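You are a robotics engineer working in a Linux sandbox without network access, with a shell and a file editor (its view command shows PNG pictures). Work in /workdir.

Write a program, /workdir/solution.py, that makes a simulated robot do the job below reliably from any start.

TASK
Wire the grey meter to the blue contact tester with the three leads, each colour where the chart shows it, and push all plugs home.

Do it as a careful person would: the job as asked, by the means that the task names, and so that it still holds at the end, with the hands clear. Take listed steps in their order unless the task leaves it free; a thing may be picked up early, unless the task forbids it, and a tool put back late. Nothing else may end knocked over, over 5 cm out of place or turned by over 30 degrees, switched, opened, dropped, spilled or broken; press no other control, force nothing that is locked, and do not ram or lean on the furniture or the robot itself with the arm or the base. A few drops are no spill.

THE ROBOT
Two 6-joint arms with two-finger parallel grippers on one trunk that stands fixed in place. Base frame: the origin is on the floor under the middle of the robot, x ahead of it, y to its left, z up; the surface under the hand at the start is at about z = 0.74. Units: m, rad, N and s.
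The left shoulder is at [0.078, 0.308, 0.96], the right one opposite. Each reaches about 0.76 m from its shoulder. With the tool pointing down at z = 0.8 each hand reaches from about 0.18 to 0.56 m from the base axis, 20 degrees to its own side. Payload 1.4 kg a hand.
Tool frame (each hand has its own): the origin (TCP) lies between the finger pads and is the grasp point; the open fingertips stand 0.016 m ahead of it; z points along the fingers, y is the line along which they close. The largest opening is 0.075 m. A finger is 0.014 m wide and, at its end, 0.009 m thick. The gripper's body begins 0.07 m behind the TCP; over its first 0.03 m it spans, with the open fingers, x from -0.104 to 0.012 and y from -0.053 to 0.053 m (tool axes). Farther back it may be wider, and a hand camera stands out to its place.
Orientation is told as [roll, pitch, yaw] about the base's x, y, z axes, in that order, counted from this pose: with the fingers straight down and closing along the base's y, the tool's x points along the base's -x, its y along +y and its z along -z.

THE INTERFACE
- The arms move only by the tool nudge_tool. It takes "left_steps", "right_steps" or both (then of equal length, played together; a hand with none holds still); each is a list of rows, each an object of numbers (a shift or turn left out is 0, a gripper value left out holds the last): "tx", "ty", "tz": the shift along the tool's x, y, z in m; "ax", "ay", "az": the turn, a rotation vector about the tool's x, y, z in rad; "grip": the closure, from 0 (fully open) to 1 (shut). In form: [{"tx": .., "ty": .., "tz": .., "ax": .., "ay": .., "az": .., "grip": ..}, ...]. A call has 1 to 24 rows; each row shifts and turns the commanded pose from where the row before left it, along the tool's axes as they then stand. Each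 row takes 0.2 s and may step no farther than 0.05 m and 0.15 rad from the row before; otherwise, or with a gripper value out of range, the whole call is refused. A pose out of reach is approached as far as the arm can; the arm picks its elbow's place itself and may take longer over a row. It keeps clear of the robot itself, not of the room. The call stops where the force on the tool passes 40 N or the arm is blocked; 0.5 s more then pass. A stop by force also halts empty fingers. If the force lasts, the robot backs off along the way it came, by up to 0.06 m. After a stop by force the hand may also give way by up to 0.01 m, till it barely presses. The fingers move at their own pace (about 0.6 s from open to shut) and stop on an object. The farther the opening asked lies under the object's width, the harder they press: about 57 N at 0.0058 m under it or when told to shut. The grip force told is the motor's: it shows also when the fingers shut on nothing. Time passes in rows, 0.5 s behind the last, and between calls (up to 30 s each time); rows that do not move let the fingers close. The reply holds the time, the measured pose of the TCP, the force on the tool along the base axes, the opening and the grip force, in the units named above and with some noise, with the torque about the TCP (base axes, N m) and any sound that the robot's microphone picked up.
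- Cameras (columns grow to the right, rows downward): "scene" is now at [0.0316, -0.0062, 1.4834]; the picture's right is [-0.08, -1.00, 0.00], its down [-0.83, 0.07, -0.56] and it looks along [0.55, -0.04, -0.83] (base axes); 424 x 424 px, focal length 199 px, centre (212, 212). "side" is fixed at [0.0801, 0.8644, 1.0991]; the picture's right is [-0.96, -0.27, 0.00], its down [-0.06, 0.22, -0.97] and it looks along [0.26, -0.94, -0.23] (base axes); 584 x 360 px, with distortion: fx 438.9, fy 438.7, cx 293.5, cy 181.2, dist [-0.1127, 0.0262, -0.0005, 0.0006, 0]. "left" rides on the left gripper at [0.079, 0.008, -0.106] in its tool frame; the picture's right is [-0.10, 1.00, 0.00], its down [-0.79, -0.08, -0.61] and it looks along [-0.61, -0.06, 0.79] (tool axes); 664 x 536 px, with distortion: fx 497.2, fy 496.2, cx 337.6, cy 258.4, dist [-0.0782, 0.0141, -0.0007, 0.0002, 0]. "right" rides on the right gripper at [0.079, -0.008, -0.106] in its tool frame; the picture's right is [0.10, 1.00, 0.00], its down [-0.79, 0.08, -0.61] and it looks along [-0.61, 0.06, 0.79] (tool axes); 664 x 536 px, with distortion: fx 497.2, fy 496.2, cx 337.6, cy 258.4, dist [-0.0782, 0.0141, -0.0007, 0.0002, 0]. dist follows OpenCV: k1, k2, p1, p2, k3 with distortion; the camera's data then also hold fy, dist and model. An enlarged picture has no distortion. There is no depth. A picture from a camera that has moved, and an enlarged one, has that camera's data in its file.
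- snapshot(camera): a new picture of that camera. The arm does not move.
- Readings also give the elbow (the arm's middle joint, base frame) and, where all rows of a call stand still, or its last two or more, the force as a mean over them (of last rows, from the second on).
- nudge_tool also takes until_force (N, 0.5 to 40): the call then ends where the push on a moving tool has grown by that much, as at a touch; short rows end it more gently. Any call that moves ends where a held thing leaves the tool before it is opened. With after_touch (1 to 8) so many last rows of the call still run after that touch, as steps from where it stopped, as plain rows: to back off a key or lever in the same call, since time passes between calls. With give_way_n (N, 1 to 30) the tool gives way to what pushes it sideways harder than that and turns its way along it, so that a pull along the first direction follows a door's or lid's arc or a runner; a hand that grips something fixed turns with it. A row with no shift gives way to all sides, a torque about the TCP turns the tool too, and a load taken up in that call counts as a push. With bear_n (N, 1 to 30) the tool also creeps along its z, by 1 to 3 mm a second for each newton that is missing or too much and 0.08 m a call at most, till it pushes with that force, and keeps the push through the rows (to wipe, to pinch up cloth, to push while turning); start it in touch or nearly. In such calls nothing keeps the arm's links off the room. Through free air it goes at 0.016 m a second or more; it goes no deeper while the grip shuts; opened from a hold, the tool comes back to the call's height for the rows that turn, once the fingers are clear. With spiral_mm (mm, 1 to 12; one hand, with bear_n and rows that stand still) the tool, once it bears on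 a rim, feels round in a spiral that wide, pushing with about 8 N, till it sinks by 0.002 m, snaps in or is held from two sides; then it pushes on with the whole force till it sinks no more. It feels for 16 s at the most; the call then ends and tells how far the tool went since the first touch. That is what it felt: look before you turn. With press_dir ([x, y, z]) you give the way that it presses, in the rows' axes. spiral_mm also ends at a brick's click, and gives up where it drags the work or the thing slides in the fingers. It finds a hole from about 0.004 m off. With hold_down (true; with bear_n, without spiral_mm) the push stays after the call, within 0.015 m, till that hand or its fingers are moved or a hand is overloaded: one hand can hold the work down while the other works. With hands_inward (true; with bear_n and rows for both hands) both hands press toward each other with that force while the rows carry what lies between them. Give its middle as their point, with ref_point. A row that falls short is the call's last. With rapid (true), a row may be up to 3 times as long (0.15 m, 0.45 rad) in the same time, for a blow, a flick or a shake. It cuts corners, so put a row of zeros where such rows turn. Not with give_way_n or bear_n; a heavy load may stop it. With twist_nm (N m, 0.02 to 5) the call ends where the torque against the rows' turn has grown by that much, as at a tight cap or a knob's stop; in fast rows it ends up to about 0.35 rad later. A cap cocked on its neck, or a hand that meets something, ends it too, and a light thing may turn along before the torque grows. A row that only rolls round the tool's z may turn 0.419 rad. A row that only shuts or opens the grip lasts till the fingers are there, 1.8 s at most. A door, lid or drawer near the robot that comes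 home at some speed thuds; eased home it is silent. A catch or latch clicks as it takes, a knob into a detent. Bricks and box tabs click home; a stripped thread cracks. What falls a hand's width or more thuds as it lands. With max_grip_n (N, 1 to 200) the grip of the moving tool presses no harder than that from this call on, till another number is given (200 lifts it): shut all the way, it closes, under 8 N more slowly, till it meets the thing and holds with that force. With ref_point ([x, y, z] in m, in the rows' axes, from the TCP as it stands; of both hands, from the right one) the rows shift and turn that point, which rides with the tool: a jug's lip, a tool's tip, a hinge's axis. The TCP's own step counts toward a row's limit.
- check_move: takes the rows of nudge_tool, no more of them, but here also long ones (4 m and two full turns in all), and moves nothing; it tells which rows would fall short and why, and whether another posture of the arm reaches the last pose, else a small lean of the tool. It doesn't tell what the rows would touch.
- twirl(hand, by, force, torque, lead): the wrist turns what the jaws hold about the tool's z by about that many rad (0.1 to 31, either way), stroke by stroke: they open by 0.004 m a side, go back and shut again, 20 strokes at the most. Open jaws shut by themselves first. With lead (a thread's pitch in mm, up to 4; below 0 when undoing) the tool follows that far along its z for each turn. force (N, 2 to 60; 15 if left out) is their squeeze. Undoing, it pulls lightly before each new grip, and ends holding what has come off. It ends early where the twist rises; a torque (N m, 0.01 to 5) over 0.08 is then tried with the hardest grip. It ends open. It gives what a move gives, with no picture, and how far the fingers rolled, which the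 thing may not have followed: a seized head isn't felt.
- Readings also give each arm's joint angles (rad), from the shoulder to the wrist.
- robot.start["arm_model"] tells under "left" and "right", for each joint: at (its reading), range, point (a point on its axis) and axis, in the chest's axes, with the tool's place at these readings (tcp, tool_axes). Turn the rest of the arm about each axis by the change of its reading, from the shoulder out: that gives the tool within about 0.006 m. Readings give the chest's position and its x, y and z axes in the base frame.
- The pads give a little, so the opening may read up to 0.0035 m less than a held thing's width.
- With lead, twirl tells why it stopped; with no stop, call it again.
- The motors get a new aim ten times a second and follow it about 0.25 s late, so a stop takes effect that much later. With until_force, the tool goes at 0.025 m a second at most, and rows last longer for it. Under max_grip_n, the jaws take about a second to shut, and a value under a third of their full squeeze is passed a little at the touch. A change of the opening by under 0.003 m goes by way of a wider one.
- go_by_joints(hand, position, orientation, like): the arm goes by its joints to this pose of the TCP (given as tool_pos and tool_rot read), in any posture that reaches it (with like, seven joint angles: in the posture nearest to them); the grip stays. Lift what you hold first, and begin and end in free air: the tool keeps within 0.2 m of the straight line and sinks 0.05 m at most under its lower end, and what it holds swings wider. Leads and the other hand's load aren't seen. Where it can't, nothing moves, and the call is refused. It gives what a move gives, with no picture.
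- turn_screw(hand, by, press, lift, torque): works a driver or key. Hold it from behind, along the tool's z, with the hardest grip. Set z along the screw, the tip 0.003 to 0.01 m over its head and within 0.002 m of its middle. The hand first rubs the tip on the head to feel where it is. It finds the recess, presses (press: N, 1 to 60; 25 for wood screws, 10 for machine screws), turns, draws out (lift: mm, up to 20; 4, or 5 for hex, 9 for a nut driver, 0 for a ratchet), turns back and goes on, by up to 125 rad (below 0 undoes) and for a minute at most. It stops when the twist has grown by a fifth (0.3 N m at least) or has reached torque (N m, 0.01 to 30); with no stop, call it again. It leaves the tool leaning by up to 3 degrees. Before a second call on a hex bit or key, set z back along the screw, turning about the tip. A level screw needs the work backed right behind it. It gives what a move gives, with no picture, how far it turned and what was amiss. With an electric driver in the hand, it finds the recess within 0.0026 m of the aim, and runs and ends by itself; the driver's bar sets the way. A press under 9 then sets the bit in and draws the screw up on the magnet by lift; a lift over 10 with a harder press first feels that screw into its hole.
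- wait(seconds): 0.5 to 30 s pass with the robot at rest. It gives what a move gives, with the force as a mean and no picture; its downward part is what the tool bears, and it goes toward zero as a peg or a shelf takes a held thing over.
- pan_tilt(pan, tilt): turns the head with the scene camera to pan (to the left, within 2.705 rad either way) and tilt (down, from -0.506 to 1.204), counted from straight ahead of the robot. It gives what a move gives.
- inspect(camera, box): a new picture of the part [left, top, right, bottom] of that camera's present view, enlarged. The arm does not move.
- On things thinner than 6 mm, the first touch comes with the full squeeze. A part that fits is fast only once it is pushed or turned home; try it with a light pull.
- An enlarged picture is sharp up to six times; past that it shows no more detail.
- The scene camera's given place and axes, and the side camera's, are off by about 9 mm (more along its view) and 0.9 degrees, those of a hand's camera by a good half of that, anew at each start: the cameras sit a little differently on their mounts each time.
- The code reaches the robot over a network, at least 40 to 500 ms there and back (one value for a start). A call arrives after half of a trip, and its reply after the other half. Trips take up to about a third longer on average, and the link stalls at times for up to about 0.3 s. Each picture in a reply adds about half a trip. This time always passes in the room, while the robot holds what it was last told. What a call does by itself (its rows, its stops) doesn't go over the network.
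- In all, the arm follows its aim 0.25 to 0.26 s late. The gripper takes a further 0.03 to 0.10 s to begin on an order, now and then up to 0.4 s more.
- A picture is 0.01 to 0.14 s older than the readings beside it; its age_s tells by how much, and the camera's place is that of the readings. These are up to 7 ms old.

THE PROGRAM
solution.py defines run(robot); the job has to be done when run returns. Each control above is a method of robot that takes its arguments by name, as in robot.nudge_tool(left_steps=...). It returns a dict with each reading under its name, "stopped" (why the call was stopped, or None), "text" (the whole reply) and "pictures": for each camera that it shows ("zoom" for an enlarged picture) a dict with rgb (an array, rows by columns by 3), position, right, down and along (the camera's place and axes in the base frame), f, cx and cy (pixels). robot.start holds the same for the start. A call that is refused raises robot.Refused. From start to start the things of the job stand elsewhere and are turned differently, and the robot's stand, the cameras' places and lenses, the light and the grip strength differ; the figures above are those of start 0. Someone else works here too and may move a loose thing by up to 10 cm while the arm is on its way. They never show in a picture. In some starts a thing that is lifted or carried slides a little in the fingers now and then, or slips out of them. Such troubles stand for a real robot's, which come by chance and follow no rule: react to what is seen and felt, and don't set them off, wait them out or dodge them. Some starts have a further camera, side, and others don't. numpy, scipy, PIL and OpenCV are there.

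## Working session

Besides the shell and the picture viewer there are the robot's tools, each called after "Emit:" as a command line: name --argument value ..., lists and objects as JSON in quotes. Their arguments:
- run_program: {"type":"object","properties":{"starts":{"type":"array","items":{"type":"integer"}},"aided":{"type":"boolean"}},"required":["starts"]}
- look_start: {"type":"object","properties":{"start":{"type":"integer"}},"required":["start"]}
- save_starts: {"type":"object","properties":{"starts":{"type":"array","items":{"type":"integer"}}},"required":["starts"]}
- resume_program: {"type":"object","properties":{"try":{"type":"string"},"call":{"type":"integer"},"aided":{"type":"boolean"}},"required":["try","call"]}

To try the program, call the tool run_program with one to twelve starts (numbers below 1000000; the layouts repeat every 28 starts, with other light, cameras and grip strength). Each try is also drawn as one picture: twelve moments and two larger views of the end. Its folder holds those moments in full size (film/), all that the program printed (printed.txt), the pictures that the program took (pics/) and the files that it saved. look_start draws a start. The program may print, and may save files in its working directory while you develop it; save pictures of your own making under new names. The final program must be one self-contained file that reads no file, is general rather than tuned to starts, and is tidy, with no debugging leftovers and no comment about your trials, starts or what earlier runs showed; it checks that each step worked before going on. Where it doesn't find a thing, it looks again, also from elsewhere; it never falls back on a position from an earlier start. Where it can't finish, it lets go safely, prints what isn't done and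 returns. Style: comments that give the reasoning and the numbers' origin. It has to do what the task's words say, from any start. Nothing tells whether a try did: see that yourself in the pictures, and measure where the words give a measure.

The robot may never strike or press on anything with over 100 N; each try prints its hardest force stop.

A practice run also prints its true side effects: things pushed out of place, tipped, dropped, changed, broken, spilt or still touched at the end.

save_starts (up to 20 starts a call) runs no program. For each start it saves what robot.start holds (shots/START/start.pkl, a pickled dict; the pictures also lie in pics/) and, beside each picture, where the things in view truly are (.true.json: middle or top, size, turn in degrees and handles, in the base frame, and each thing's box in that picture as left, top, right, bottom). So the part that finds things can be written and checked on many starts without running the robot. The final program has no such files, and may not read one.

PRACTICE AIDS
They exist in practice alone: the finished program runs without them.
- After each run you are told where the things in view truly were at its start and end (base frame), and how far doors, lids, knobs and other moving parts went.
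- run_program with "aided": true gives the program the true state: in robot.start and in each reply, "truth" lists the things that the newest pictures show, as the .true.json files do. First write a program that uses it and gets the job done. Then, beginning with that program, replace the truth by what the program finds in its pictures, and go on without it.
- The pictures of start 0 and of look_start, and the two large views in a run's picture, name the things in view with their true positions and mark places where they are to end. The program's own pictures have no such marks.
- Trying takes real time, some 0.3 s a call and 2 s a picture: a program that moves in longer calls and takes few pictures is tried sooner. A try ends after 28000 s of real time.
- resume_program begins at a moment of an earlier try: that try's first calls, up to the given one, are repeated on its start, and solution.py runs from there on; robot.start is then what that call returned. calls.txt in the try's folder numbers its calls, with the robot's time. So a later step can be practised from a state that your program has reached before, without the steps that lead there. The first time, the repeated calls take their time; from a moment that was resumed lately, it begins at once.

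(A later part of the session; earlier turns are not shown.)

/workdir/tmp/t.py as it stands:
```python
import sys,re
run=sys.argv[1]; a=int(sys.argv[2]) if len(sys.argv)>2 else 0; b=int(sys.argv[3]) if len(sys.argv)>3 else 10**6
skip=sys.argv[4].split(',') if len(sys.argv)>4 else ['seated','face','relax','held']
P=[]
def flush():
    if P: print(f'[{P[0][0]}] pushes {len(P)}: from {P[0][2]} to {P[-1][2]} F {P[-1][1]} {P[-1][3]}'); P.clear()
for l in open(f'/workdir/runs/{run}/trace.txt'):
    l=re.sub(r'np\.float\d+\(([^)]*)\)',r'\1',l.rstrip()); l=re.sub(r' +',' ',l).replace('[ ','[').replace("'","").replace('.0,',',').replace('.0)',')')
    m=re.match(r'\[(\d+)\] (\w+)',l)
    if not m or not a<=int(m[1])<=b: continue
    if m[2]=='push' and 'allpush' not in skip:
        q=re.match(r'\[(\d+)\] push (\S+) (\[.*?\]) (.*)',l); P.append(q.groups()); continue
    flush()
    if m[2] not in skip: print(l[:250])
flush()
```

View /workdir/tmp/a.png

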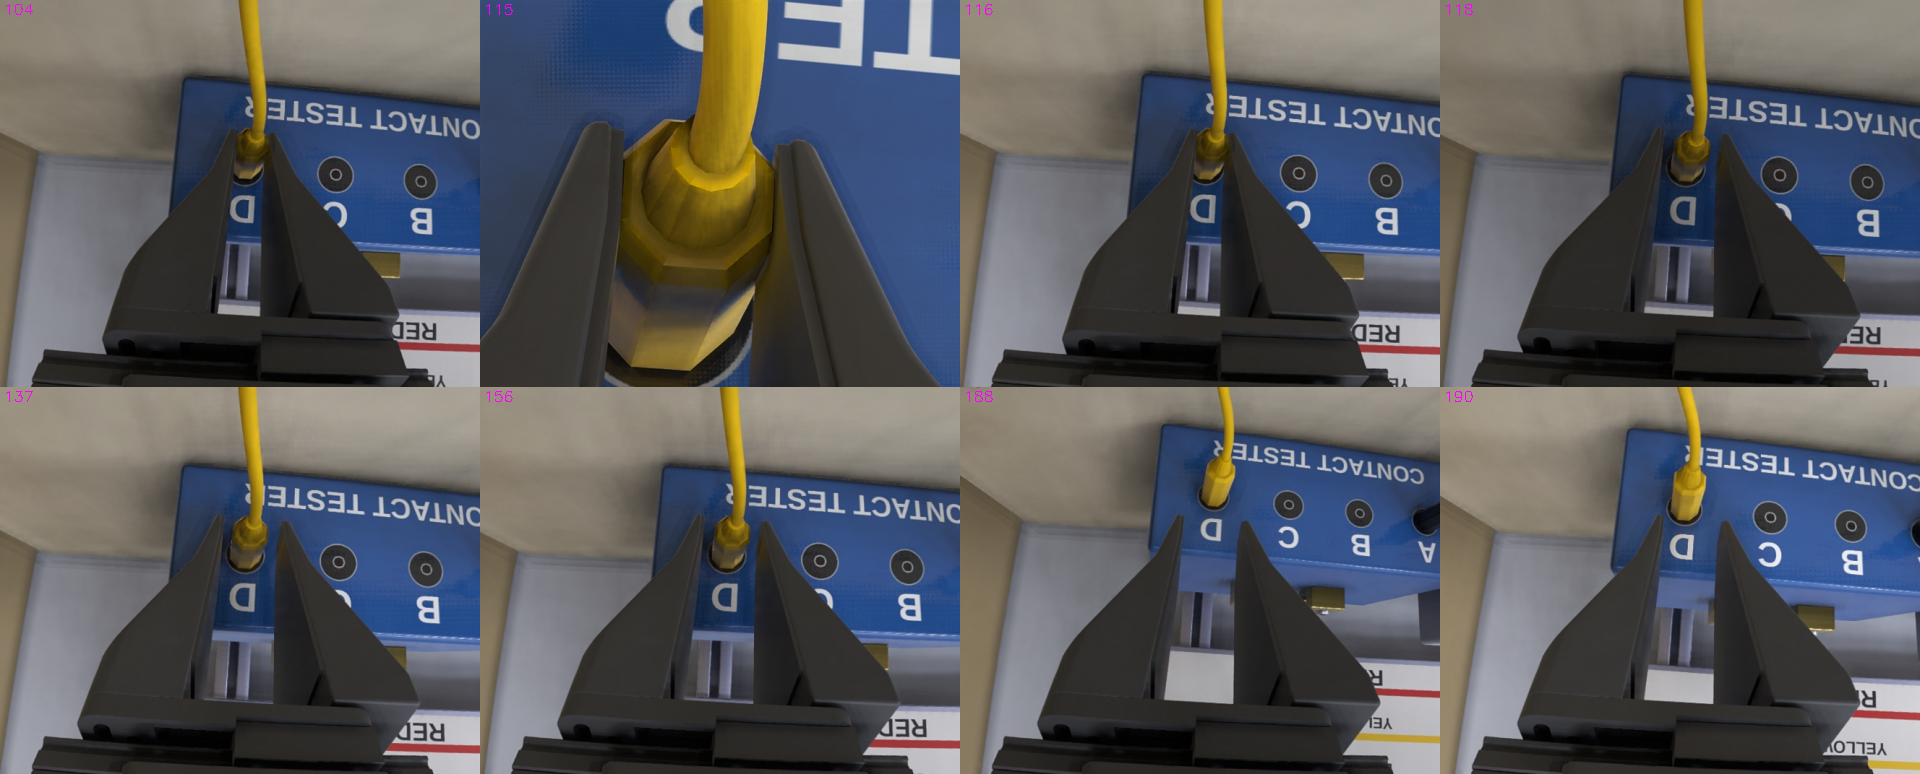

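```bash
cd /workdir; python3 tmp/t.py 023_start132 0 999 seated,face,relax,line,seek,see,mount,EXC,anchor,held | grep -v pushes | cut -c1-210 | sed 's/the force on the tool changed by as much as was asked; the commanded pose now lies on the rows line, as far along as the tool got/asked/'
```

```text
[8] wall 0.30122477 -0.40
[22] loose [(black, 0.88, 484, -180, -50), (red, 0.94, 738, -236, -50), (red, 0.89, 254, -604, -50), (yellow, 0.98, 255, -448, -30), (yellow, 0.9, 565, -44, -30)]
[24] search [0.2 -0.5 0.7] [(black, 0.71, 180, -481, -50)]
[24] JOB (black, tester, 0) right [180.5 -480.6 746.7 0. 0. -50. ] carry 8.74
[33] PRINT Trying again: the hands camera does not show the black plug.
[40] loose [(black, 0.88, 484, -180, -50), (red, 0.94, 738, -236, -50), (red, 0.89, 250, -607, -60), (yellow, 0.97, 256, -449, -30), (yellow, 0.9, 565, -44, -30)]
[42] search [0.2 -0.5 0.7] [(black, 0.72, 180, -481, -50)]
[42] JOB (black, tester, 0) right [180.5 -480.6 746.7 0. 0. -50. ] carry 11.74
[51] plan carry 12.38 -40.00 [-12.5 0. 14.6 180. -8. 180. ] slide 45.00 0.00 0.00
[57] grip 4.78 11.80 [-2. -0.5 7.6]
[74] loose [(black, 0.95, 467, -186, 0), (red, 0.96, 246, -596, -50), (red, 0.95, 736, -236, -50), (yellow, 0.98, 255, -448, -30), (yellow, 0.9, 565, -44, -30)]
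[76] search [0.2 -0.4 0.7] []
[80] search [0.1 -0.5 0.7] [(black, 0.74, 167, -579, -50)]
[80] JOB (black, tester, 0) right [167.4 -579.1 746.7 0. 0. -50. ] plug 2.81
[85] plan plug 2.68 20.00 [-34.5 0. 10.1 180. 40. 180. ] slide 0.00 0.00 0.00
[87] STOP stopped in row 2 (right hand): asked [-1.5 0.6 2.6]
[90] grip 3.60 11.90 [-0.1 0.1 1.9]
[118] PRINT The black plug has snapped into the testers socket 1.
[125] loose [(black, 0.96, 435, -221, -10), (red, 0.96, 246, -596, -50), (red, 0.95, 736, -237, -50), (yellow, 0.89, 565, -44, -30), (yellow, 0.85, 256, -449, -30)]
[125] JOB (black, meter, 3) right [435.4 -220.6 746.7 0. 0. -10. ] plug 0.89
[129] plan plug 0.89 0.00 [-34.2 0. 9.6 180. 45. 180. ] slide 0.00 0.00 0.00
[142] grip 0.09 11.90 [-0.2 -0.7 0.2]
[168] PRINT The black plug has snapped into the meters socket 4.
[176] loose [(red, 0.93, 736, -237, -50), (red, 0.93, 248, -596, -50), (yellow, 0.9, 565, -44, -30), (yellow, 0.88, 256, -449, -30)]
[176] JOB (yellow, meter, 1) right [564.7 -44.4 746.7 0. 0. -30. ] plug 0.89
[180] plan plug 0.89 0.00 [-34.2 0. 9.6 180. 45. 180. ] slide 0.00 0.00 0.00
[198] grip 0.60 11.80 [1. 2.7 1.9]
[231] PRINT The yellow plug has snapped into the meters socket 2.
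[238] loose [(red, 0.94, 736, -237, -50), (red, 0.94, 248, -596, -50), (yellow, 0.89, 255, -448, -30)]
[238] JOB (yellow, tester, 3) right [254.7 -448.4 746.7 0. 0. -30. ] carry 10.24
[243] plan carry 10.26 40.00 [-10.2 0. 10.6 180. 30. 180. ] slide 0.00 0.00 0.00
[251] grip 0.62 12.10 [-0.9 1.5 0.9]
[270] loose [(red, 0.98, 231, -576, -60), (red, 0.94, 736, -237, -50), (yellow, 0.93, 408, -267, 0)]
[270] JOB (yellow, tester, 3) right [407.7 -267.1 746.7 0. 0. 0. ] plug 2.40
[275] plan plug 2.40 0.00 [-32. 0. 10.6 180. 17. 180. ] slide 0.00 0.00 0.00
[286] grip -1.30 12.00 [-2.2 -1. 3. ]
[321] PRINT The yellow plug has snapped into the testers socket 4.
[328] loose [(red, 0.98, 231, -576, -60), (red, 0.94, 736, -237, -50)]
[328] JOB (red, meter, 0) right [736.5 -237.2 746.7 0. 0. -50. ] plug 5.00
[335] plan plug 4.99 40.00 [-34.2 0. 9.6 180. 45. 180. ] slide 0.00 0.00 0.00
[353] grip -0.71 11.90 [0.8 0.6 3.7]
[392] PRINT The red plug has snapped into the meters socket 1.
[400] loose [(red, 0.92, 237, -567, -20)]
[400] JOB (red, tester, 1) right [236.8 -567.1 746.7 0. 0. -20. ] carry 7.79
[407] plan carry 8.62 20.00 [-36.3 0. 9.6 180. 45. 180. ] slide -23.20 0.00 0.00
[420] grip 0.43 11.60 [0.7 1.7 1.8]
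[444] loose [(red, 0.95, 412, -297, 0)]
[444] JOB (red, tester, 1) right [411.7 -297.1 746.7 0. 0. 0. ] plug 0.89
[449] plan plug 0.89 0.00 [-34.5 0. 10.1 180. 40. 180. ] slide 0.00 0.00 0.00
[460] STOP stopped in row 1 (right hand): the force on the tool passed its limit at 40 N (the readings are from after the stop); the commanded pose is now the measured one [0.7 -1.5 2.1]
[460] grip 0.38 11.70 [0.7 -1.5 2.1]
[496] stays [0.6 0.3 -1.7 0.1 -4.5 0.8]
[506] regrip 11.80 [-36.8 0. 10.1 180. 40. 180. ] 0.57 0.80
[515] PRINT The red plug has snapped into the testers socket 2.
[522] loose []
```

View /workdir/runs/023_start132/film.png

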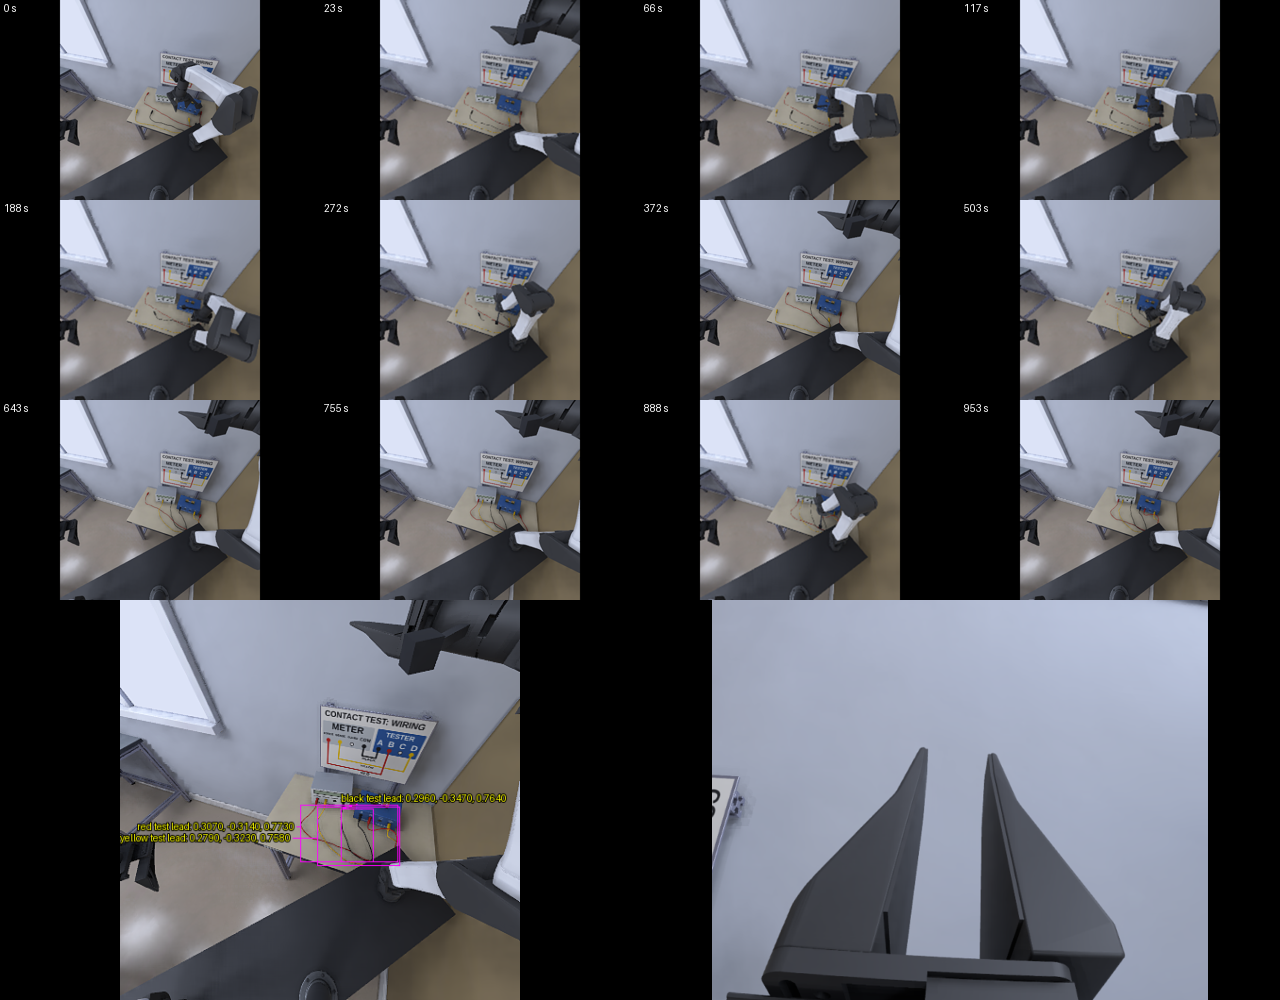

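```bash
cd /workdir && wc -l src/*.py && cat src/60_job.py
```

```text
    11 src/00_head.py
    99 src/10_geometry.py
   114 src/20_view.py
   152 src/30_boxes.py
   347 src/40_plugs.py
   111 src/45_survey.py
   301 src/50_arm.py
   156 src/55_room.py
   818 src/60_job.py
  2109 total
# ---------------------------------------------------------------- grasps

Job = collections.namedtuple("Job", "colour box socket")
Loose = collections.namedtuple("Loose", "score colour frame ground")      # what looks like a plug, and where seen
# kind: "plug" if the plug can go into its socket as it is taken, "carry" if it must be laid somewhere else
# first, "drag" if only its lead can be taken, "push" if it stands in its socket. thing: the frame of the plug or
# of that piece of lead. grasp: the tool in that frame once the fingers are shut. skew: by how much the hand comes
# down turned from that.
Plan = collections.namedtuple("Plan", "cost kind hand thing grasp skew opening")
NO_PLAN = Plan(np.inf, *[None] * 6)

OPENING = 22 * MM                     # 4 mm to spare on each side of a plug, and clear of the next socket
ENTERED = 3 * MM - PIN                # with the body's front nearer the face than this, the pin is in its hole
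GRIP_DEPTH = FLAT - 1.5 * MM          # fingertips that touch the table show 1.5 mm over it
HOLDING = (10.5 * MM, 13.8 * MM)      # a plug held by its flats reads 12 mm


def tip_height(tool):
    return apply(tool, [TIP, TIP * [-1, 1, 1]])[:, 2].min()


def grasp_at(lean, back, depth=GRIP_DEPTH):
    """The tool in a plug's frame, so far behind the body's front, with its tips this deep under the axis."""
    return pose(leaning(lean), [-back, 0, -depth - tip_height(pose(leaning(lean)))])


def overhang(grasp, box):
    """How far the fingers stand out ahead of the plug's body, under the height of this box's top."""
    points = apply(grasp, FINGER)
    return points[points[:, 2] < BOX_TOP[box] + 1.6 * MM, 0].max()


def plugging_grasps(box, clear=2.7 * MM, bite=7.5 * MM):
    """(drawback, grasp) for plugging in, with the fingers this clear of the face when the plug is home, as far
    as the pads' bite on its body allows. The fingers are wide, so the hand has to lean; by more than 45 degrees,
    the camera would lie on the table. Where the plate is in the camera's way, a hand at 16 to 18 degrees passes
    over both the plate and the low tester, but sets the pin in only part of the way."""
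    for drawback, lean in [(0, 45)] if box == "meter" else [(0, 40), (0.15, 45), (0.3, 35), (1.5, 17), (2, 16)]:
        grasp = grasp_at(lean * DEG, 0)
        pads = apply(grasp, TIP * [-1, 1, 1])[0]
        yield drawback, shift(-min(overhang(grasp, box) + clear, BODY - bite + pads)) @ grasp


def carrying_grasps(back, depth):
    """Grasps from either end that only serve to move a plug, with the pads this far behind its front."""
    for lean, way in itertools.product(np.array([15, 0, 30, 45, -8]) * DEG, (0, np.pi)):
        yield level([-back, 0, 0], way) @ grasp_at(lean, TIP[2] * np.sin(lean), depth)


def skewed(grasp, skew):
    """The grasp turned about the place where the pads meet the plug. Shutting turns the plug to them."""
    pads = apply(grasp, [0, 0, 10 * MM]) * [1, 1, 0]
    return level(pads, skew) @ shift(*-pads) @ grasp


def under_fingers(grasp):
    """Which places along a plug lie where the fingers come down; leaning fingers take more room."""
    return np.abs(ALONG - apply(grasp, TIP * [0, 0, 1])[0]) < (10 + 14 * abs(grasp[0, 2])) * MM


def way_out(over, grasp):
    """How far to slide a gripped plug along itself so that a lead that lies over it slips off its pin, or ends
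    80 mm behind its front. Lifted at once, the plug would take that lead along."""
    places, pads = ALONG[over > 0.5], apply(grasp, TIP * [0, 0, 1])[0]
    if not len(places):
        return 0.0
    nearest = places[np.abs(places - pads).argmin()]
    return nearest + 80 * MM if nearest < pads else nearest - PIN - 12 * MM


AHEAD = pose(leaning(0))              # turns a tool's frame so that its x points ahead


def cost_of(option):
    return option[0]


def above(frame, *heights):
    return [shift(z=height * MM) @ frame for height in heights]


def around(plug, margin):
    return apply(plug, cuboid((REAR - TAIL - margin, margin), (-FLAT - margin, FLAT + margin), (-FLAT, FLAT)))


# ---------------------------------------------------------------- the job

class Wiring:
    ROUNDS = 36                       # six plugs, and plenty to spare for moving them and trying again

    def __init__(self, robot):
        self.robot = robot
        hands = [Hand(robot, side) for side in ("left", "right")]
        self.room = Room(hands)
        # The head starts facing the work. An arm that stands behind it neither reaches the work nor hides it,
        # and may have a wall close by: it stays where it is.
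        self.hands = [hand for hand in hands
                      if abs(bearing_of(hand.chain.points[0]) - robot.start["head pan, tilt"][0]) < 100 * DEG]
        self.jobs = []
        self.begun = []                   # the jobs whose plug stands in its socket but has not snapped home
        self.head_error = np.zeros(3)     # where the head sees the boxes, less where the hands do
        self.shifted = set()              # the boxes that the head has found moved, until a hand has seen them
        self.ground = None                # the table as the head saw it last
        self.loose = []                   # what looks like a plug on the table
        self.searched = []                # points of the table at which a hand has looked in vain
        self.setbacks = []                # (frame, kind, cost): what has not worked at a plug that lay there
        self.taken_at = None              # the hand's reading when it shut on the plug that it holds

    def open_jobs(self):
        return [job for job in self.jobs if job not in self.room.seated and job not in self.begun]

    # ------------------------------------------------------------ getting to know the room

    def park(self, but=None, style=0):
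        """Raise the hands out of the head's view, with their cameras turned inward. They swing inward only,
        since a wall may stand close beside the robot. The other styles hide other parts of the view."""
        styles = (15, 0.25, 1.45, 95, 90), (0, 0.31, 1.38, 75, 90), (10, 0.31, 1.3, 75, 45)
        swing, radius, height, lean, roll = styles[style]
        for hand in self.hands:
            inward = -np.sign(hand.chain.points[0][1])
            goal = level([*hand.chain.points[0][:2], height], inward * swing * DEG) \
                @ pose(leaning(lean * DEG) @ turn([0, 0, inward * roll * DEG]), [radius, 0, 0])
            if hand is but or np.abs(hand.pose - goal).max() < 0.1:
                continue
            if self.room.wall is None:
                ends = hand.chain.solve([hand.read, goal])[0]
                hand.move(*[hand.chain.forward(angles)[0] for angles in np.linspace(*ends, 13)[1:]], step=45 * MM)
            else:
                self.room.travel(hand, goal)

    def find_boxes(self):
        """The boxes, the wall and the chart, as the head sees them. True once all are known."""
        room = self.room
        whole = View(self.robot.snapshot(camera="scene")["pictures"]["scene"])
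        # Both the tester and the chart's panel are blue; thrown onto the table the tester is the nearer.
        patches = [whole.on_plane(patch[0], UP * SOCKET_Z, UP) for patch in blue_patches(whole.rgb)]
        if not patches:
            return False
        near = min(patches, key=np.linalg.norm)
        view = enlarged(self.robot, apply(level(near, bearing_of(near)),
                                          cuboid((-0.25, 0.1), (-0.3, 0.4), (-0.045, 0))))
        room.boxes = boxes_in(view, near)
        if len(room.boxes) < 2:
            return False
        meter, tester = room.boxes["meter"], room.boxes["tester"]
        middle = level([*(meter + tester)[:2, 3] / 2, TABLE], heading_of(meter + tester))
        wall = wall_in(view, middle)
        if wall is None:
            return False
        room.wall = wall
        room.middle = level(middle[:3, 3], heading_of(room.wall))
        room.front = front_in(view, room.middle)
        if not self.jobs:
            frame = room.middle @ shift(0.2)                  # the chart hangs just behind the boxes
            chart = chart_in(enlarged(self.robot, apply(frame, cuboid((0, 0), (-0.35, 0.35), (0.15, 0.45)))), frame)
            self.jobs = [Job(colour, box, socket) for colour, sockets in (chart or {}).items()
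                         for box, socket in zip(("meter", "tester"), sockets)]
        return bool(self.jobs)

    def study_face(self, hand, name):
        """Look at a bare face from close by. This levels the hand and keeps the face's pattern. Returns where
        the hand's readings put the face, less where the head does; None if the hand does not get there."""
        room, box = self.room, self.room.boxes[name]
        stations = room.easiest(hand, [
            box @ level([0, side, 0], swing * DEG) @ pose(leaning(lean * DEG), [-back, 0, height])
            for lean, back, height in ((35, 0.11, 0.11), (25, 0.11, 0.14), (15, 0.06, 0.11))
            for swing in (0, 15, -15, 30, -30) for side in (0, 0.04, -0.04)], 20 * MM)
        if not stations:
            return None
        for station in stations[:3]:
            room.travel(hand, station)
            if not hand.mount_known:
                hand.find_mount(hand.look())
            view = hand.look(apply(box, cuboid((0, 0), (-0.14, 0.14), (-0.06, 0.05))))
            for _, frame, pixels in socket_rows(view, box[:3, 3], 0.17):
                frame = fit_rings(view, frame, pixels) if face_name(view, frame) == name else None
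                if frame is not None:
                    room.faces.setdefault(name, Face(view, frame))
                    hand.level_on(name, frame, box)
                    return hand.offset * [1, 1, 0]
        raise Trouble(f"the {hand.side} hand does not see the {name}'s sockets")

    def get_ready(self):
        """Find the boxes, read the chart, and level each hand on the box on its side. Where only one arm
        reaches the boxes, it studies both."""
        room = self.room
        for hand in self.hands:
            hand.find_mount(View(self.robot.start["pictures"][hand.side]))
        pan, tilt = self.robot.start["head pan, tilt"]
        for style, aside in ((0, 0), (1, 0.15), (2, -0.15), (0, 0.6), (0, -0.6), (1, 0)):
            try:
                self.park(style=style)
                if aside or room.boxes:
                    self.robot.pan_tilt(pan=pan + aside, tilt=tilt)
                for hand in self.hands:
                    if not hand.mount_known:
                        hand.find_mount(hand.look())
                if not self.find_boxes():
                    continue
                errors = []
                for name, hands in (("meter", self.hands), ("tester", self.hands[::-1])):
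                    for hand in hands:
                        error = self.study_face(hand, name)
                        if error is not None:
                            errors.append(error)
                            self.park()
                            break
                # The head's error is much the same for both boxes, unless one was moved meanwhile.
                if len(errors) == 2 and np.linalg.norm(errors[0] - errors[1]) < 35 * MM:
                    self.head_error = -np.mean(errors, axis=0)
                    fix = shift(*-self.head_error)
                    room.wall, room.middle = fix @ room.wall, fix @ room.middle
                    room.boxes = {name: fix @ frame for name, frame in room.boxes.items()}
                    for hand in self.able():
                        hand.levels = {name: (tilt, offset + self.head_error)
                                       for name, (tilt, offset) in hand.levels.items()}
                        hand.offset = hand.offset + self.head_error
                    return True
            except Trouble as trouble:
                print(f"Looking again: {trouble}.")
        return False

    def survey(self):
        """Check that the boxes are still in place, see which sockets hold their plugs, and find the loose ones."""
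        room = self.room
        self.park()
        view = enlarged(self.robot, apply(room.middle, cuboid((-0.28, 0.14), (-0.47, 0.47), (0, 0))))
        view.frame = shift(*-self.head_error) @ view.frame
        faces = {name: room.faces[name].search(view, frame) for name, frame in room.boxes.items()}
        for name, seen in faces.items():
            if seen is not None:
                place = view.on_plane(view.pixels(seen[:3, 3]), UP * SOCKET_Z, UP)
                if np.linalg.norm(place - room.boxes[name][:3, 3]) > 15 * MM:
                    trace("MOVED", name, eul(room.boxes[name]), eul(level(place, heading_of(seen))))
                    room.boxes[name] = level(place, heading_of(seen))
                    self.shifted.add(name)
        self.ground = Ground(view, apply(room.middle, [-0.05, 0, FLAT]), 0.5, room, self.hands)
        self.begun = []
        for job in [job for job in self.jobs if faces[job.box] is not None]:
            # A plug in its socket shows with 0.85 or more, an empty socket with 0.2 at most.
            share = plug_shows(view, faces[job.box] @ shift(y=SOCKET_Y[job.socket]), job.colour, self.ground.table)
            trace("seated", tuple(job), share)
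            if job in room.seated and share < 0.3:
                print(f"The {job.colour} plug is no longer in the {job.box}.")
                room.seated.remove(job)
            elif job not in room.seated and share > 0.7:
                self.begun.append(job)
        for job in self.open_jobs():
            self.choose_roll(job)
        self.loose = []
        self.note_plugs(self.ground)
        trace("loose", [(colour, round(score, 2), *eul(f)[[0, 1, 5]].round().tolist()) for score, colour, f, _ in self.loose])

    def note_plugs(self, ground):
        """Add what a picture shows of the colours that are still wanted, except where a hand saw nothing."""
        for colour in sorted({job.colour for job in self.open_jobs()}):
            for score, plug in ground.plugs(colour):
                if score > 0.6 and self.setback(plug, "absent", 10 * MM) < 2 and not any(
                        other.colour == colour and distance(plug, other.frame) < 35 * MM for other in self.loose):
                    self.loose.append(Loose(float(score), colour, plug, ground))

    def missing(self):
        """The colours of which fewer plugs are plain to see than are still wanted."""
        return list(collections.Counter(job.colour for job in self.open_jobs())
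                    - collections.Counter(plug.colour for plug in self.loose if plug.score > 0.68))

    def setback(self, plug, kind, within=30 * MM):
        return sum(cost for frame, other, cost in self.setbacks if other == kind and distance(plug, frame) < within)
< truncated lines 280-554 >
...t_of)
        if plan is NO_PLAN:
            raise Trouble(f"the hand finds no place to take the {job.colour} lead")
        piece, target, places = plan.thing, plan.thing @ skewed(plan.grasp, plan.skew), []
        per_metre = -15 if self.ground.hides(plug[:3, 3]) else 5      # a plug out of sight may lie far behind
        for length, bend in itertools.product(np.arange(0.04, 0.17, 0.02), np.arange(-75, 76, 15) * DEG):
            # The plug trails the hand, so it ends on the line from the hand to where it lies now.
            way = -length * turn(UP * bend) @ piece[:3, 0]
            end = piece[:3, 3] + way
            ahead = unit((plug[:3, 3] - end) * [1, 1, 0])
            spot = level(end + ahead * distance(plug, piece) + UP * (FLAT - CABLE), bearing_of(ahead))
            if self.room.on_table(end) and self.room.gaps(np.linspace(plug[:3, 3], spot[:3, 3], 9)).min() > 0:
                cost = per_metre * length + abs(bend) + 10 * self.ground.litter(spot, (-40, -10), (-22, 22))
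                poses = [shift(*way * share + UP * 10 * MM) @ target for share in (0.3, 0.6, 1)]
                places.append((cost, spot, poses, hand))
        goal = self.best_place(job, places)
        if goal is None:
            raise Trouble(f"there is no room to draw the {job.colour} lead")
        hand.grip(plan.opening)
        self.room.travel(hand, *above(target, 25))
        high = hand.lower(target, 0.3 * MM)
        hand.grip(2 * MM)                                     # a harder grip squeezes the 4 mm lead out
        trace("drag", high * 1000, hand.opening * 1000, eul(target), eul(goal), plan.cost)
        for _ in range(4):
            if not 2.3 * MM < hand.opening < 5.5 * MM:
                raise Trouble(f"the fingers do not have the {job.colour} lead alone")
            with contextlib.suppress(Slipped):                # also said of a lead that only shifts in the fingers
                hand.move(shift(z=goal[2, 3] + high - hand.pose[2, 3]) @ hand.pose)
                hand.move(shift(z=high) @ goal, step=10 * MM, limit=SNAG)
                break
        self.release(hand)

    # ------------------------------------------------------------ plugging in

    def see_socket(self, hand, job, reach):
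        """Level the hand on the face. If the box was moved, which is more than the readings are off from
        posture to posture, bring its frame up to date instead and return True."""
        box, face = self.room.boxes[job.box], self.room.faces[job.box]
        view = hand.look()
        seen = face.track(view, box, reach)
        if seen is None:
            seen = face.search(view, box)
            seen = None if seen is None else face.track(view, seen, 12 * MM)
        if seen is None:
            raise Trouble(f"the {job.box}'s face is not in sight")
        trace("face", eul(inverse(box) @ seen))
        moved = job.box in self.shifted or np.hypot(*(seen - box)[:2, 3]) > 18 * MM
        if moved:
            self.room.boxes[job.box] = level([*seen[:2, 3], SOCKET_Z], heading_of(seen))
            self.shifted.discard(job.box)
        hand.level_on(job.box, seen, self.room.boxes[job.box])
        return moved

    def come_before(self, hand, job, grasp):
        """Bring the hand before and above the socket, and look at the face; again if the box was moved."""
        hand.recall(job.box)
        for reach in (20 * MM, 10 * MM):
            self.room.travel(hand, self.room.socket(job) @ shift(-35 * MM, 0, 40 * MM) @ grasp)
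            if not self.see_socket(hand, job, reach):
                break

    def line_up(self, hand, job):
        """The frame along whose x the held plug goes in. It is the socket's, unless the plug has tipped in the
        fingers so that the hand would have no room: the pin has some degrees of play in its hole."""
        options = []
        for pitch in range(-4, 5):
            socket = self.room.socket(job) @ pose(turn([0, pitch * DEG, 0]))
            poses = [socket @ shift(-back * MM) @ inverse(hand.held) for back in (28, 11)]
            room, gap, height = (margin.min() for margin in self.room.margins(hand, poses, hand.opening))
            if room > 0.03 and gap > 0 and height > 10 * MM:
                options.append((abs(pitch) / 2 + max(4 - gap / MM, 0), socket))
        if not options:
            raise Trouble(f"the {job.colour} plug cannot go in as it is held")
        trace("line", eul(inverse(self.room.socket(job)) @ min(options, key=cost_of)[1])[4], min(options, key=cost_of)[0])
        return min(options, key=cost_of)[1]

    def push(self, hand, job, socket, sweep=()):
        """Push the plug along this frame's x, harder where it does not go on, until it snaps home or the fingers
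        are at the face. It slides with 5 to 10 N and snaps at about 14 N; with 21 N a box may turn. A pin that
        stands on the rim is first led to each of the heights (mm) in sweep. Returns where the body's front stands
        before the face (0 is home)."""
        def place():
            return (inverse(socket) @ hand.pose @ hand.held)[:3, 3]
        grasp, force, sweep, up = inverse(hand.held), 2, list(sweep), 0.0
        # Under load the readings run some 2 mm ahead of the fingers.
        deepest = min(2 * MM - overhang(inverse(self.room.socket(job)) @ socket @ grasp, job.box), 4 * MM)
        lead, depth = (hand.aim - hand.read)[:3, 3], place()[0]
        while not hand.snapped and depth < deepest:
            against, *aside = -hand.force @ socket[:3, :3]
            if max(force + 4, against) > (18.5 if depth > ENTERED else 14) or np.hypot(*aside) > 16:
                break
            goal = socket @ shift(depth + MM, 0, up)
            hand.press(goal @ grasp, goal[:3, 3], socket[:3, 0] * force, lead)
            trace("push", force, place() * 1000, socket[:3, :3].T @ hand.force, "snap" * hand.snapped)
            stuck = place()[0] - depth < 0.8 * MM
            if stuck and sweep and force > 3 and not hand.snapped:
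                # By now a pin that has found its hole is 4 mm in. The joints' play lets the loaded hand stand up
                # to 3 mm aside, which only a picture shows.
                self.see_socket(hand, job, 6 * MM)
                trace("seek", place() * 1000, sweep)
                up, sweep, stuck = (sweep[0] * MM, sweep[1:], False) if place()[0] < ENTERED else (up, [], True)
            depth = place()[0]
            if depth < ENTERED:                               # not yet in the hole: keep the pin before it
                lead = lead - 0.5 * socket[:3, 1:3] @ (place()[1:] - [0, up])
            force += 1.5 * stuck
        goal = socket @ shift(depth)
        hand.press(goal @ grasp, goal[:3, 3], np.zeros(3), lead)
        trace("relax", place() * 1000, socket[:3, :3].T @ hand.force)
        return depth

    def draw_out(self, hand, job):
        """Straight back, in case the pin is in its hole."""
        hand.move(shift(*-25 * MM * self.room.socket(job)[:3, 0]) @ hand.pose, step=5 * MM)

    def plug_in(self, hand, job):
        def station(socket, back):
            return socket @ shift(-back * MM) @ inverse(hand.held)
        self.come_before(hand, job, inverse(hand.held))
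        self.check_held(hand, job.colour)
        hand.move(station(self.line_up(hand, job), 28), limit=SNAG)
        self.see_socket(hand, job, 10 * MM)
        hand.snapped = False
        try:
            # The hole takes a pin from about 1.5 mm off. The camera looks along the plug from above, so it
            # tells left from right well and the height less well: if the pin stands on the rim, try that.
            for up in (0, 0, -2, 2):
                hand.settle(station(self.line_up(hand, job), 21), MM)
                self.check_held(hand, job.colour)
                self.see_socket(hand, job, 6 * MM)
                socket = shift(z=up * MM) @ self.line_up(hand, job)
                hand.settle(station(socket, 17), 0.5 * MM)
                depth = self.push(hand, job, socket, (0, 0, 0, -2, 0, 2, 0))
                if hand.snapped or (depth > ENTERED and self.stays_in(hand, job)):
                    break
            else:
                raise Trouble(f"the {job.colour} plug does not go into its socket")
        except Trouble:
            if not hand.snapped:
                self.draw_out(hand, job)
                raise
        self.push_home(hand, job, (inverse(self.room.socket(job)) @ hand.pose @ hand.held)[0, 3])

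    def stays_in(self, hand, job):
        """Whether the pictures show the pin so far in its hole that the fingers may let go. A pin that stands
        on the rim lets the hand go on too, by tipping the plug."""
        self.check_held(hand, job.colour)
        self.see_socket(hand, job, 6 * MM)
        plug = inverse(self.room.socket(job)) @ hand.pose @ hand.held
        trace("stays", eul(plug))
        return plug[0, 3] > 5 * MM - PIN and np.hypot(*plug[1:3, 3]) < 2.5 * MM and abs(plug[2, 0]) < 6 * DEG

    def push_home(self, hand, job, depth):
        """Until the plug, which stands in its socket at this depth, has snapped home: take it farther back
        and push again. Then let go and rise."""
        try:
            for _ in range(3):
                if hand.snapped:
                    break
                hand.grip(OPENING)
                hand.held = None
                self.see_socket(hand, job, 6 * MM)
                plan = self.pushing(job, [hand])
                plug = plan.thing @ shift(min(depth, -2 * MM))
                hand.settle(plug @ plan.grasp, 0.7 * MM)
                hand.grip(0)
                trace("regrip", hand.opening * 1000, eul(plan.grasp), depth * 1000, plan.cost)
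                if hand.opening < 2 * CABLE:
                    raise Trouble(f"the fingers missed the {job.colour} plug in its socket")
                hand.held = hand.taken = inverse(hand.pose) @ plug
                depth = self.push(hand, job, plan.thing)
            if not hand.snapped:
                raise Trouble(f"the {job.colour} plug does not snap home")
        except Trouble:
            if not hand.snapped:
                self.draw_out(hand, job)
                raise
        hand.grip(OPENING)
        hand.held = None
        self.room.seated.add(job)
        print(f"The {job.colour} plug has snapped into the {job.box}'s socket {job.socket + 1}.")
        hand.move(shift(*-12 * MM * self.room.socket(job)[:3, 0] + 45 * MM * UP) @ hand.pose, step=10 * MM)

    def take_up_again(self, job, plan):
        """Go back to a plug that stands in its socket, between 2 and 10 mm short of home, and push it home."""
        hand, depth = plan.hand, -6 * MM
        hand.grip(OPENING)
        self.come_before(hand, job, plan.grasp)
        for height in (25 * MM, 0):
            hand.move(self.room.socket(job) @ shift(depth, 0, height) @ plan.grasp, limit=SNAG)
            self.see_socket(hand, job, 10 * MM)
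        hand.snapped, self.taken_at = False, None
        self.push_home(hand, job, depth)

    # ------------------------------------------------------------ the whole

    def let_go(self, hand, job, caught):
        """After a trouble: lay down what the hand still holds, and free the fingers. What is caught goes back
        to where it came from."""
        ways = [lambda: self.lay_down(hand, job)]
        if self.taken_at is not None:
            ways.append(lambda: self.set_down(hand, hand.as_true(self.taken_at)))
        for way in ways[::-1] if caught else ways:
            if hand.held is not None and hand.opening > 2 * CABLE:
                try:
                    way()
                except Trouble as trouble:
                    print(f"Laying the plug down did not work: {trouble}.")
        if hand.shut:
            self.release(hand)

    def attempt(self, job, plug, plan):
        """Carry out a plan. What did not work at this plug costs more the next time, so that other ways are
        tried in turn."""
        trace("JOB", tuple(job), plan.hand.side, eul(plug), plan.kind, plan.cost)
        self.park(but=plan.hand)
        try:
            if plan.kind == "drag":
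                self.drag(job, plug, plan)
            elif plan.kind == "push":
                self.take_up_again(job, plan)
            elif self.pick(job, plug, plan).kind == "carry":
                self.lay_down(plan.hand, job)
            else:
                self.plug_in(plan.hand, job)
        except Exception as trouble:      # a fit that breaks down on an odd picture is a trouble like any other
            print(f"Trying again: {trouble}.")
            trace("EXC", "" if isinstance(trouble, Trouble) else traceback.format_exc())
            caught = isinstance(trouble, Caught) and plan.hand.opening > HOLDING[0]
            self.setbacks.append((plug, "plug", 8 * caught))
            self.let_go(plan.hand, job, caught)
        finally:
            self.setbacks.append((plug, plan.kind, 3 * (job not in self.room.seated)))

    def next_step(self):
        """(job, plug, plan) to go on with; None if nothing more can be done."""
        for job in self.begun:
            plan = self.pushing(job, self.able())
            if plan.cost + self.setback(plan.thing, "push") < 12:     # three or four tries
                return job, plan.thing, plan
        if not self.open_jobs():
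            return None
        # A hidden plug comes first, before other leads are laid over it.
        choice = (self.missing() and self.search(False)) or self.choose(self.loose)
        # What no hand gets at is drawn out by its lead, from where that runs out of the head's sight.
        choice = choice or self.choose(
            (Loose(0.75, colour, end, self.ground) for colour in {job.colour for job in self.open_jobs()}
             for end in self.ground.lost_ends(colour)
             if self.setback(end, "drag") < 9 and all(distance(end, self.room.socket(job)) > 0.1 for job in self.jobs)),
            ("drag",))
        if not choice:
            self.searched = []
        return choice or self.search(True)

    def work(self):
        if not self.get_ready():
            print("Not done: the boxes or the chart were not found, so nothing is wired.")
            return
        for _ in range(self.ROUNDS):
            try:
                self.survey()
                choice = self.next_step()
                if choice is None:
                    break
                self.attempt(*choice)
            except Exception as trouble:
                print(f"Looking again: {trouble}.")
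                trace("EXC", "" if isinstance(trouble, Trouble) else traceback.format_exc())
        with contextlib.suppress(Trouble):
            self.park()
        for job in self.jobs:
            if job not in self.room.seated:
                print(f"Not done: the {job.colour} plug is not home in the {job.box}'s socket {job.socket + 1}.")


def run(robot):
    Wiring(robot).work()
```

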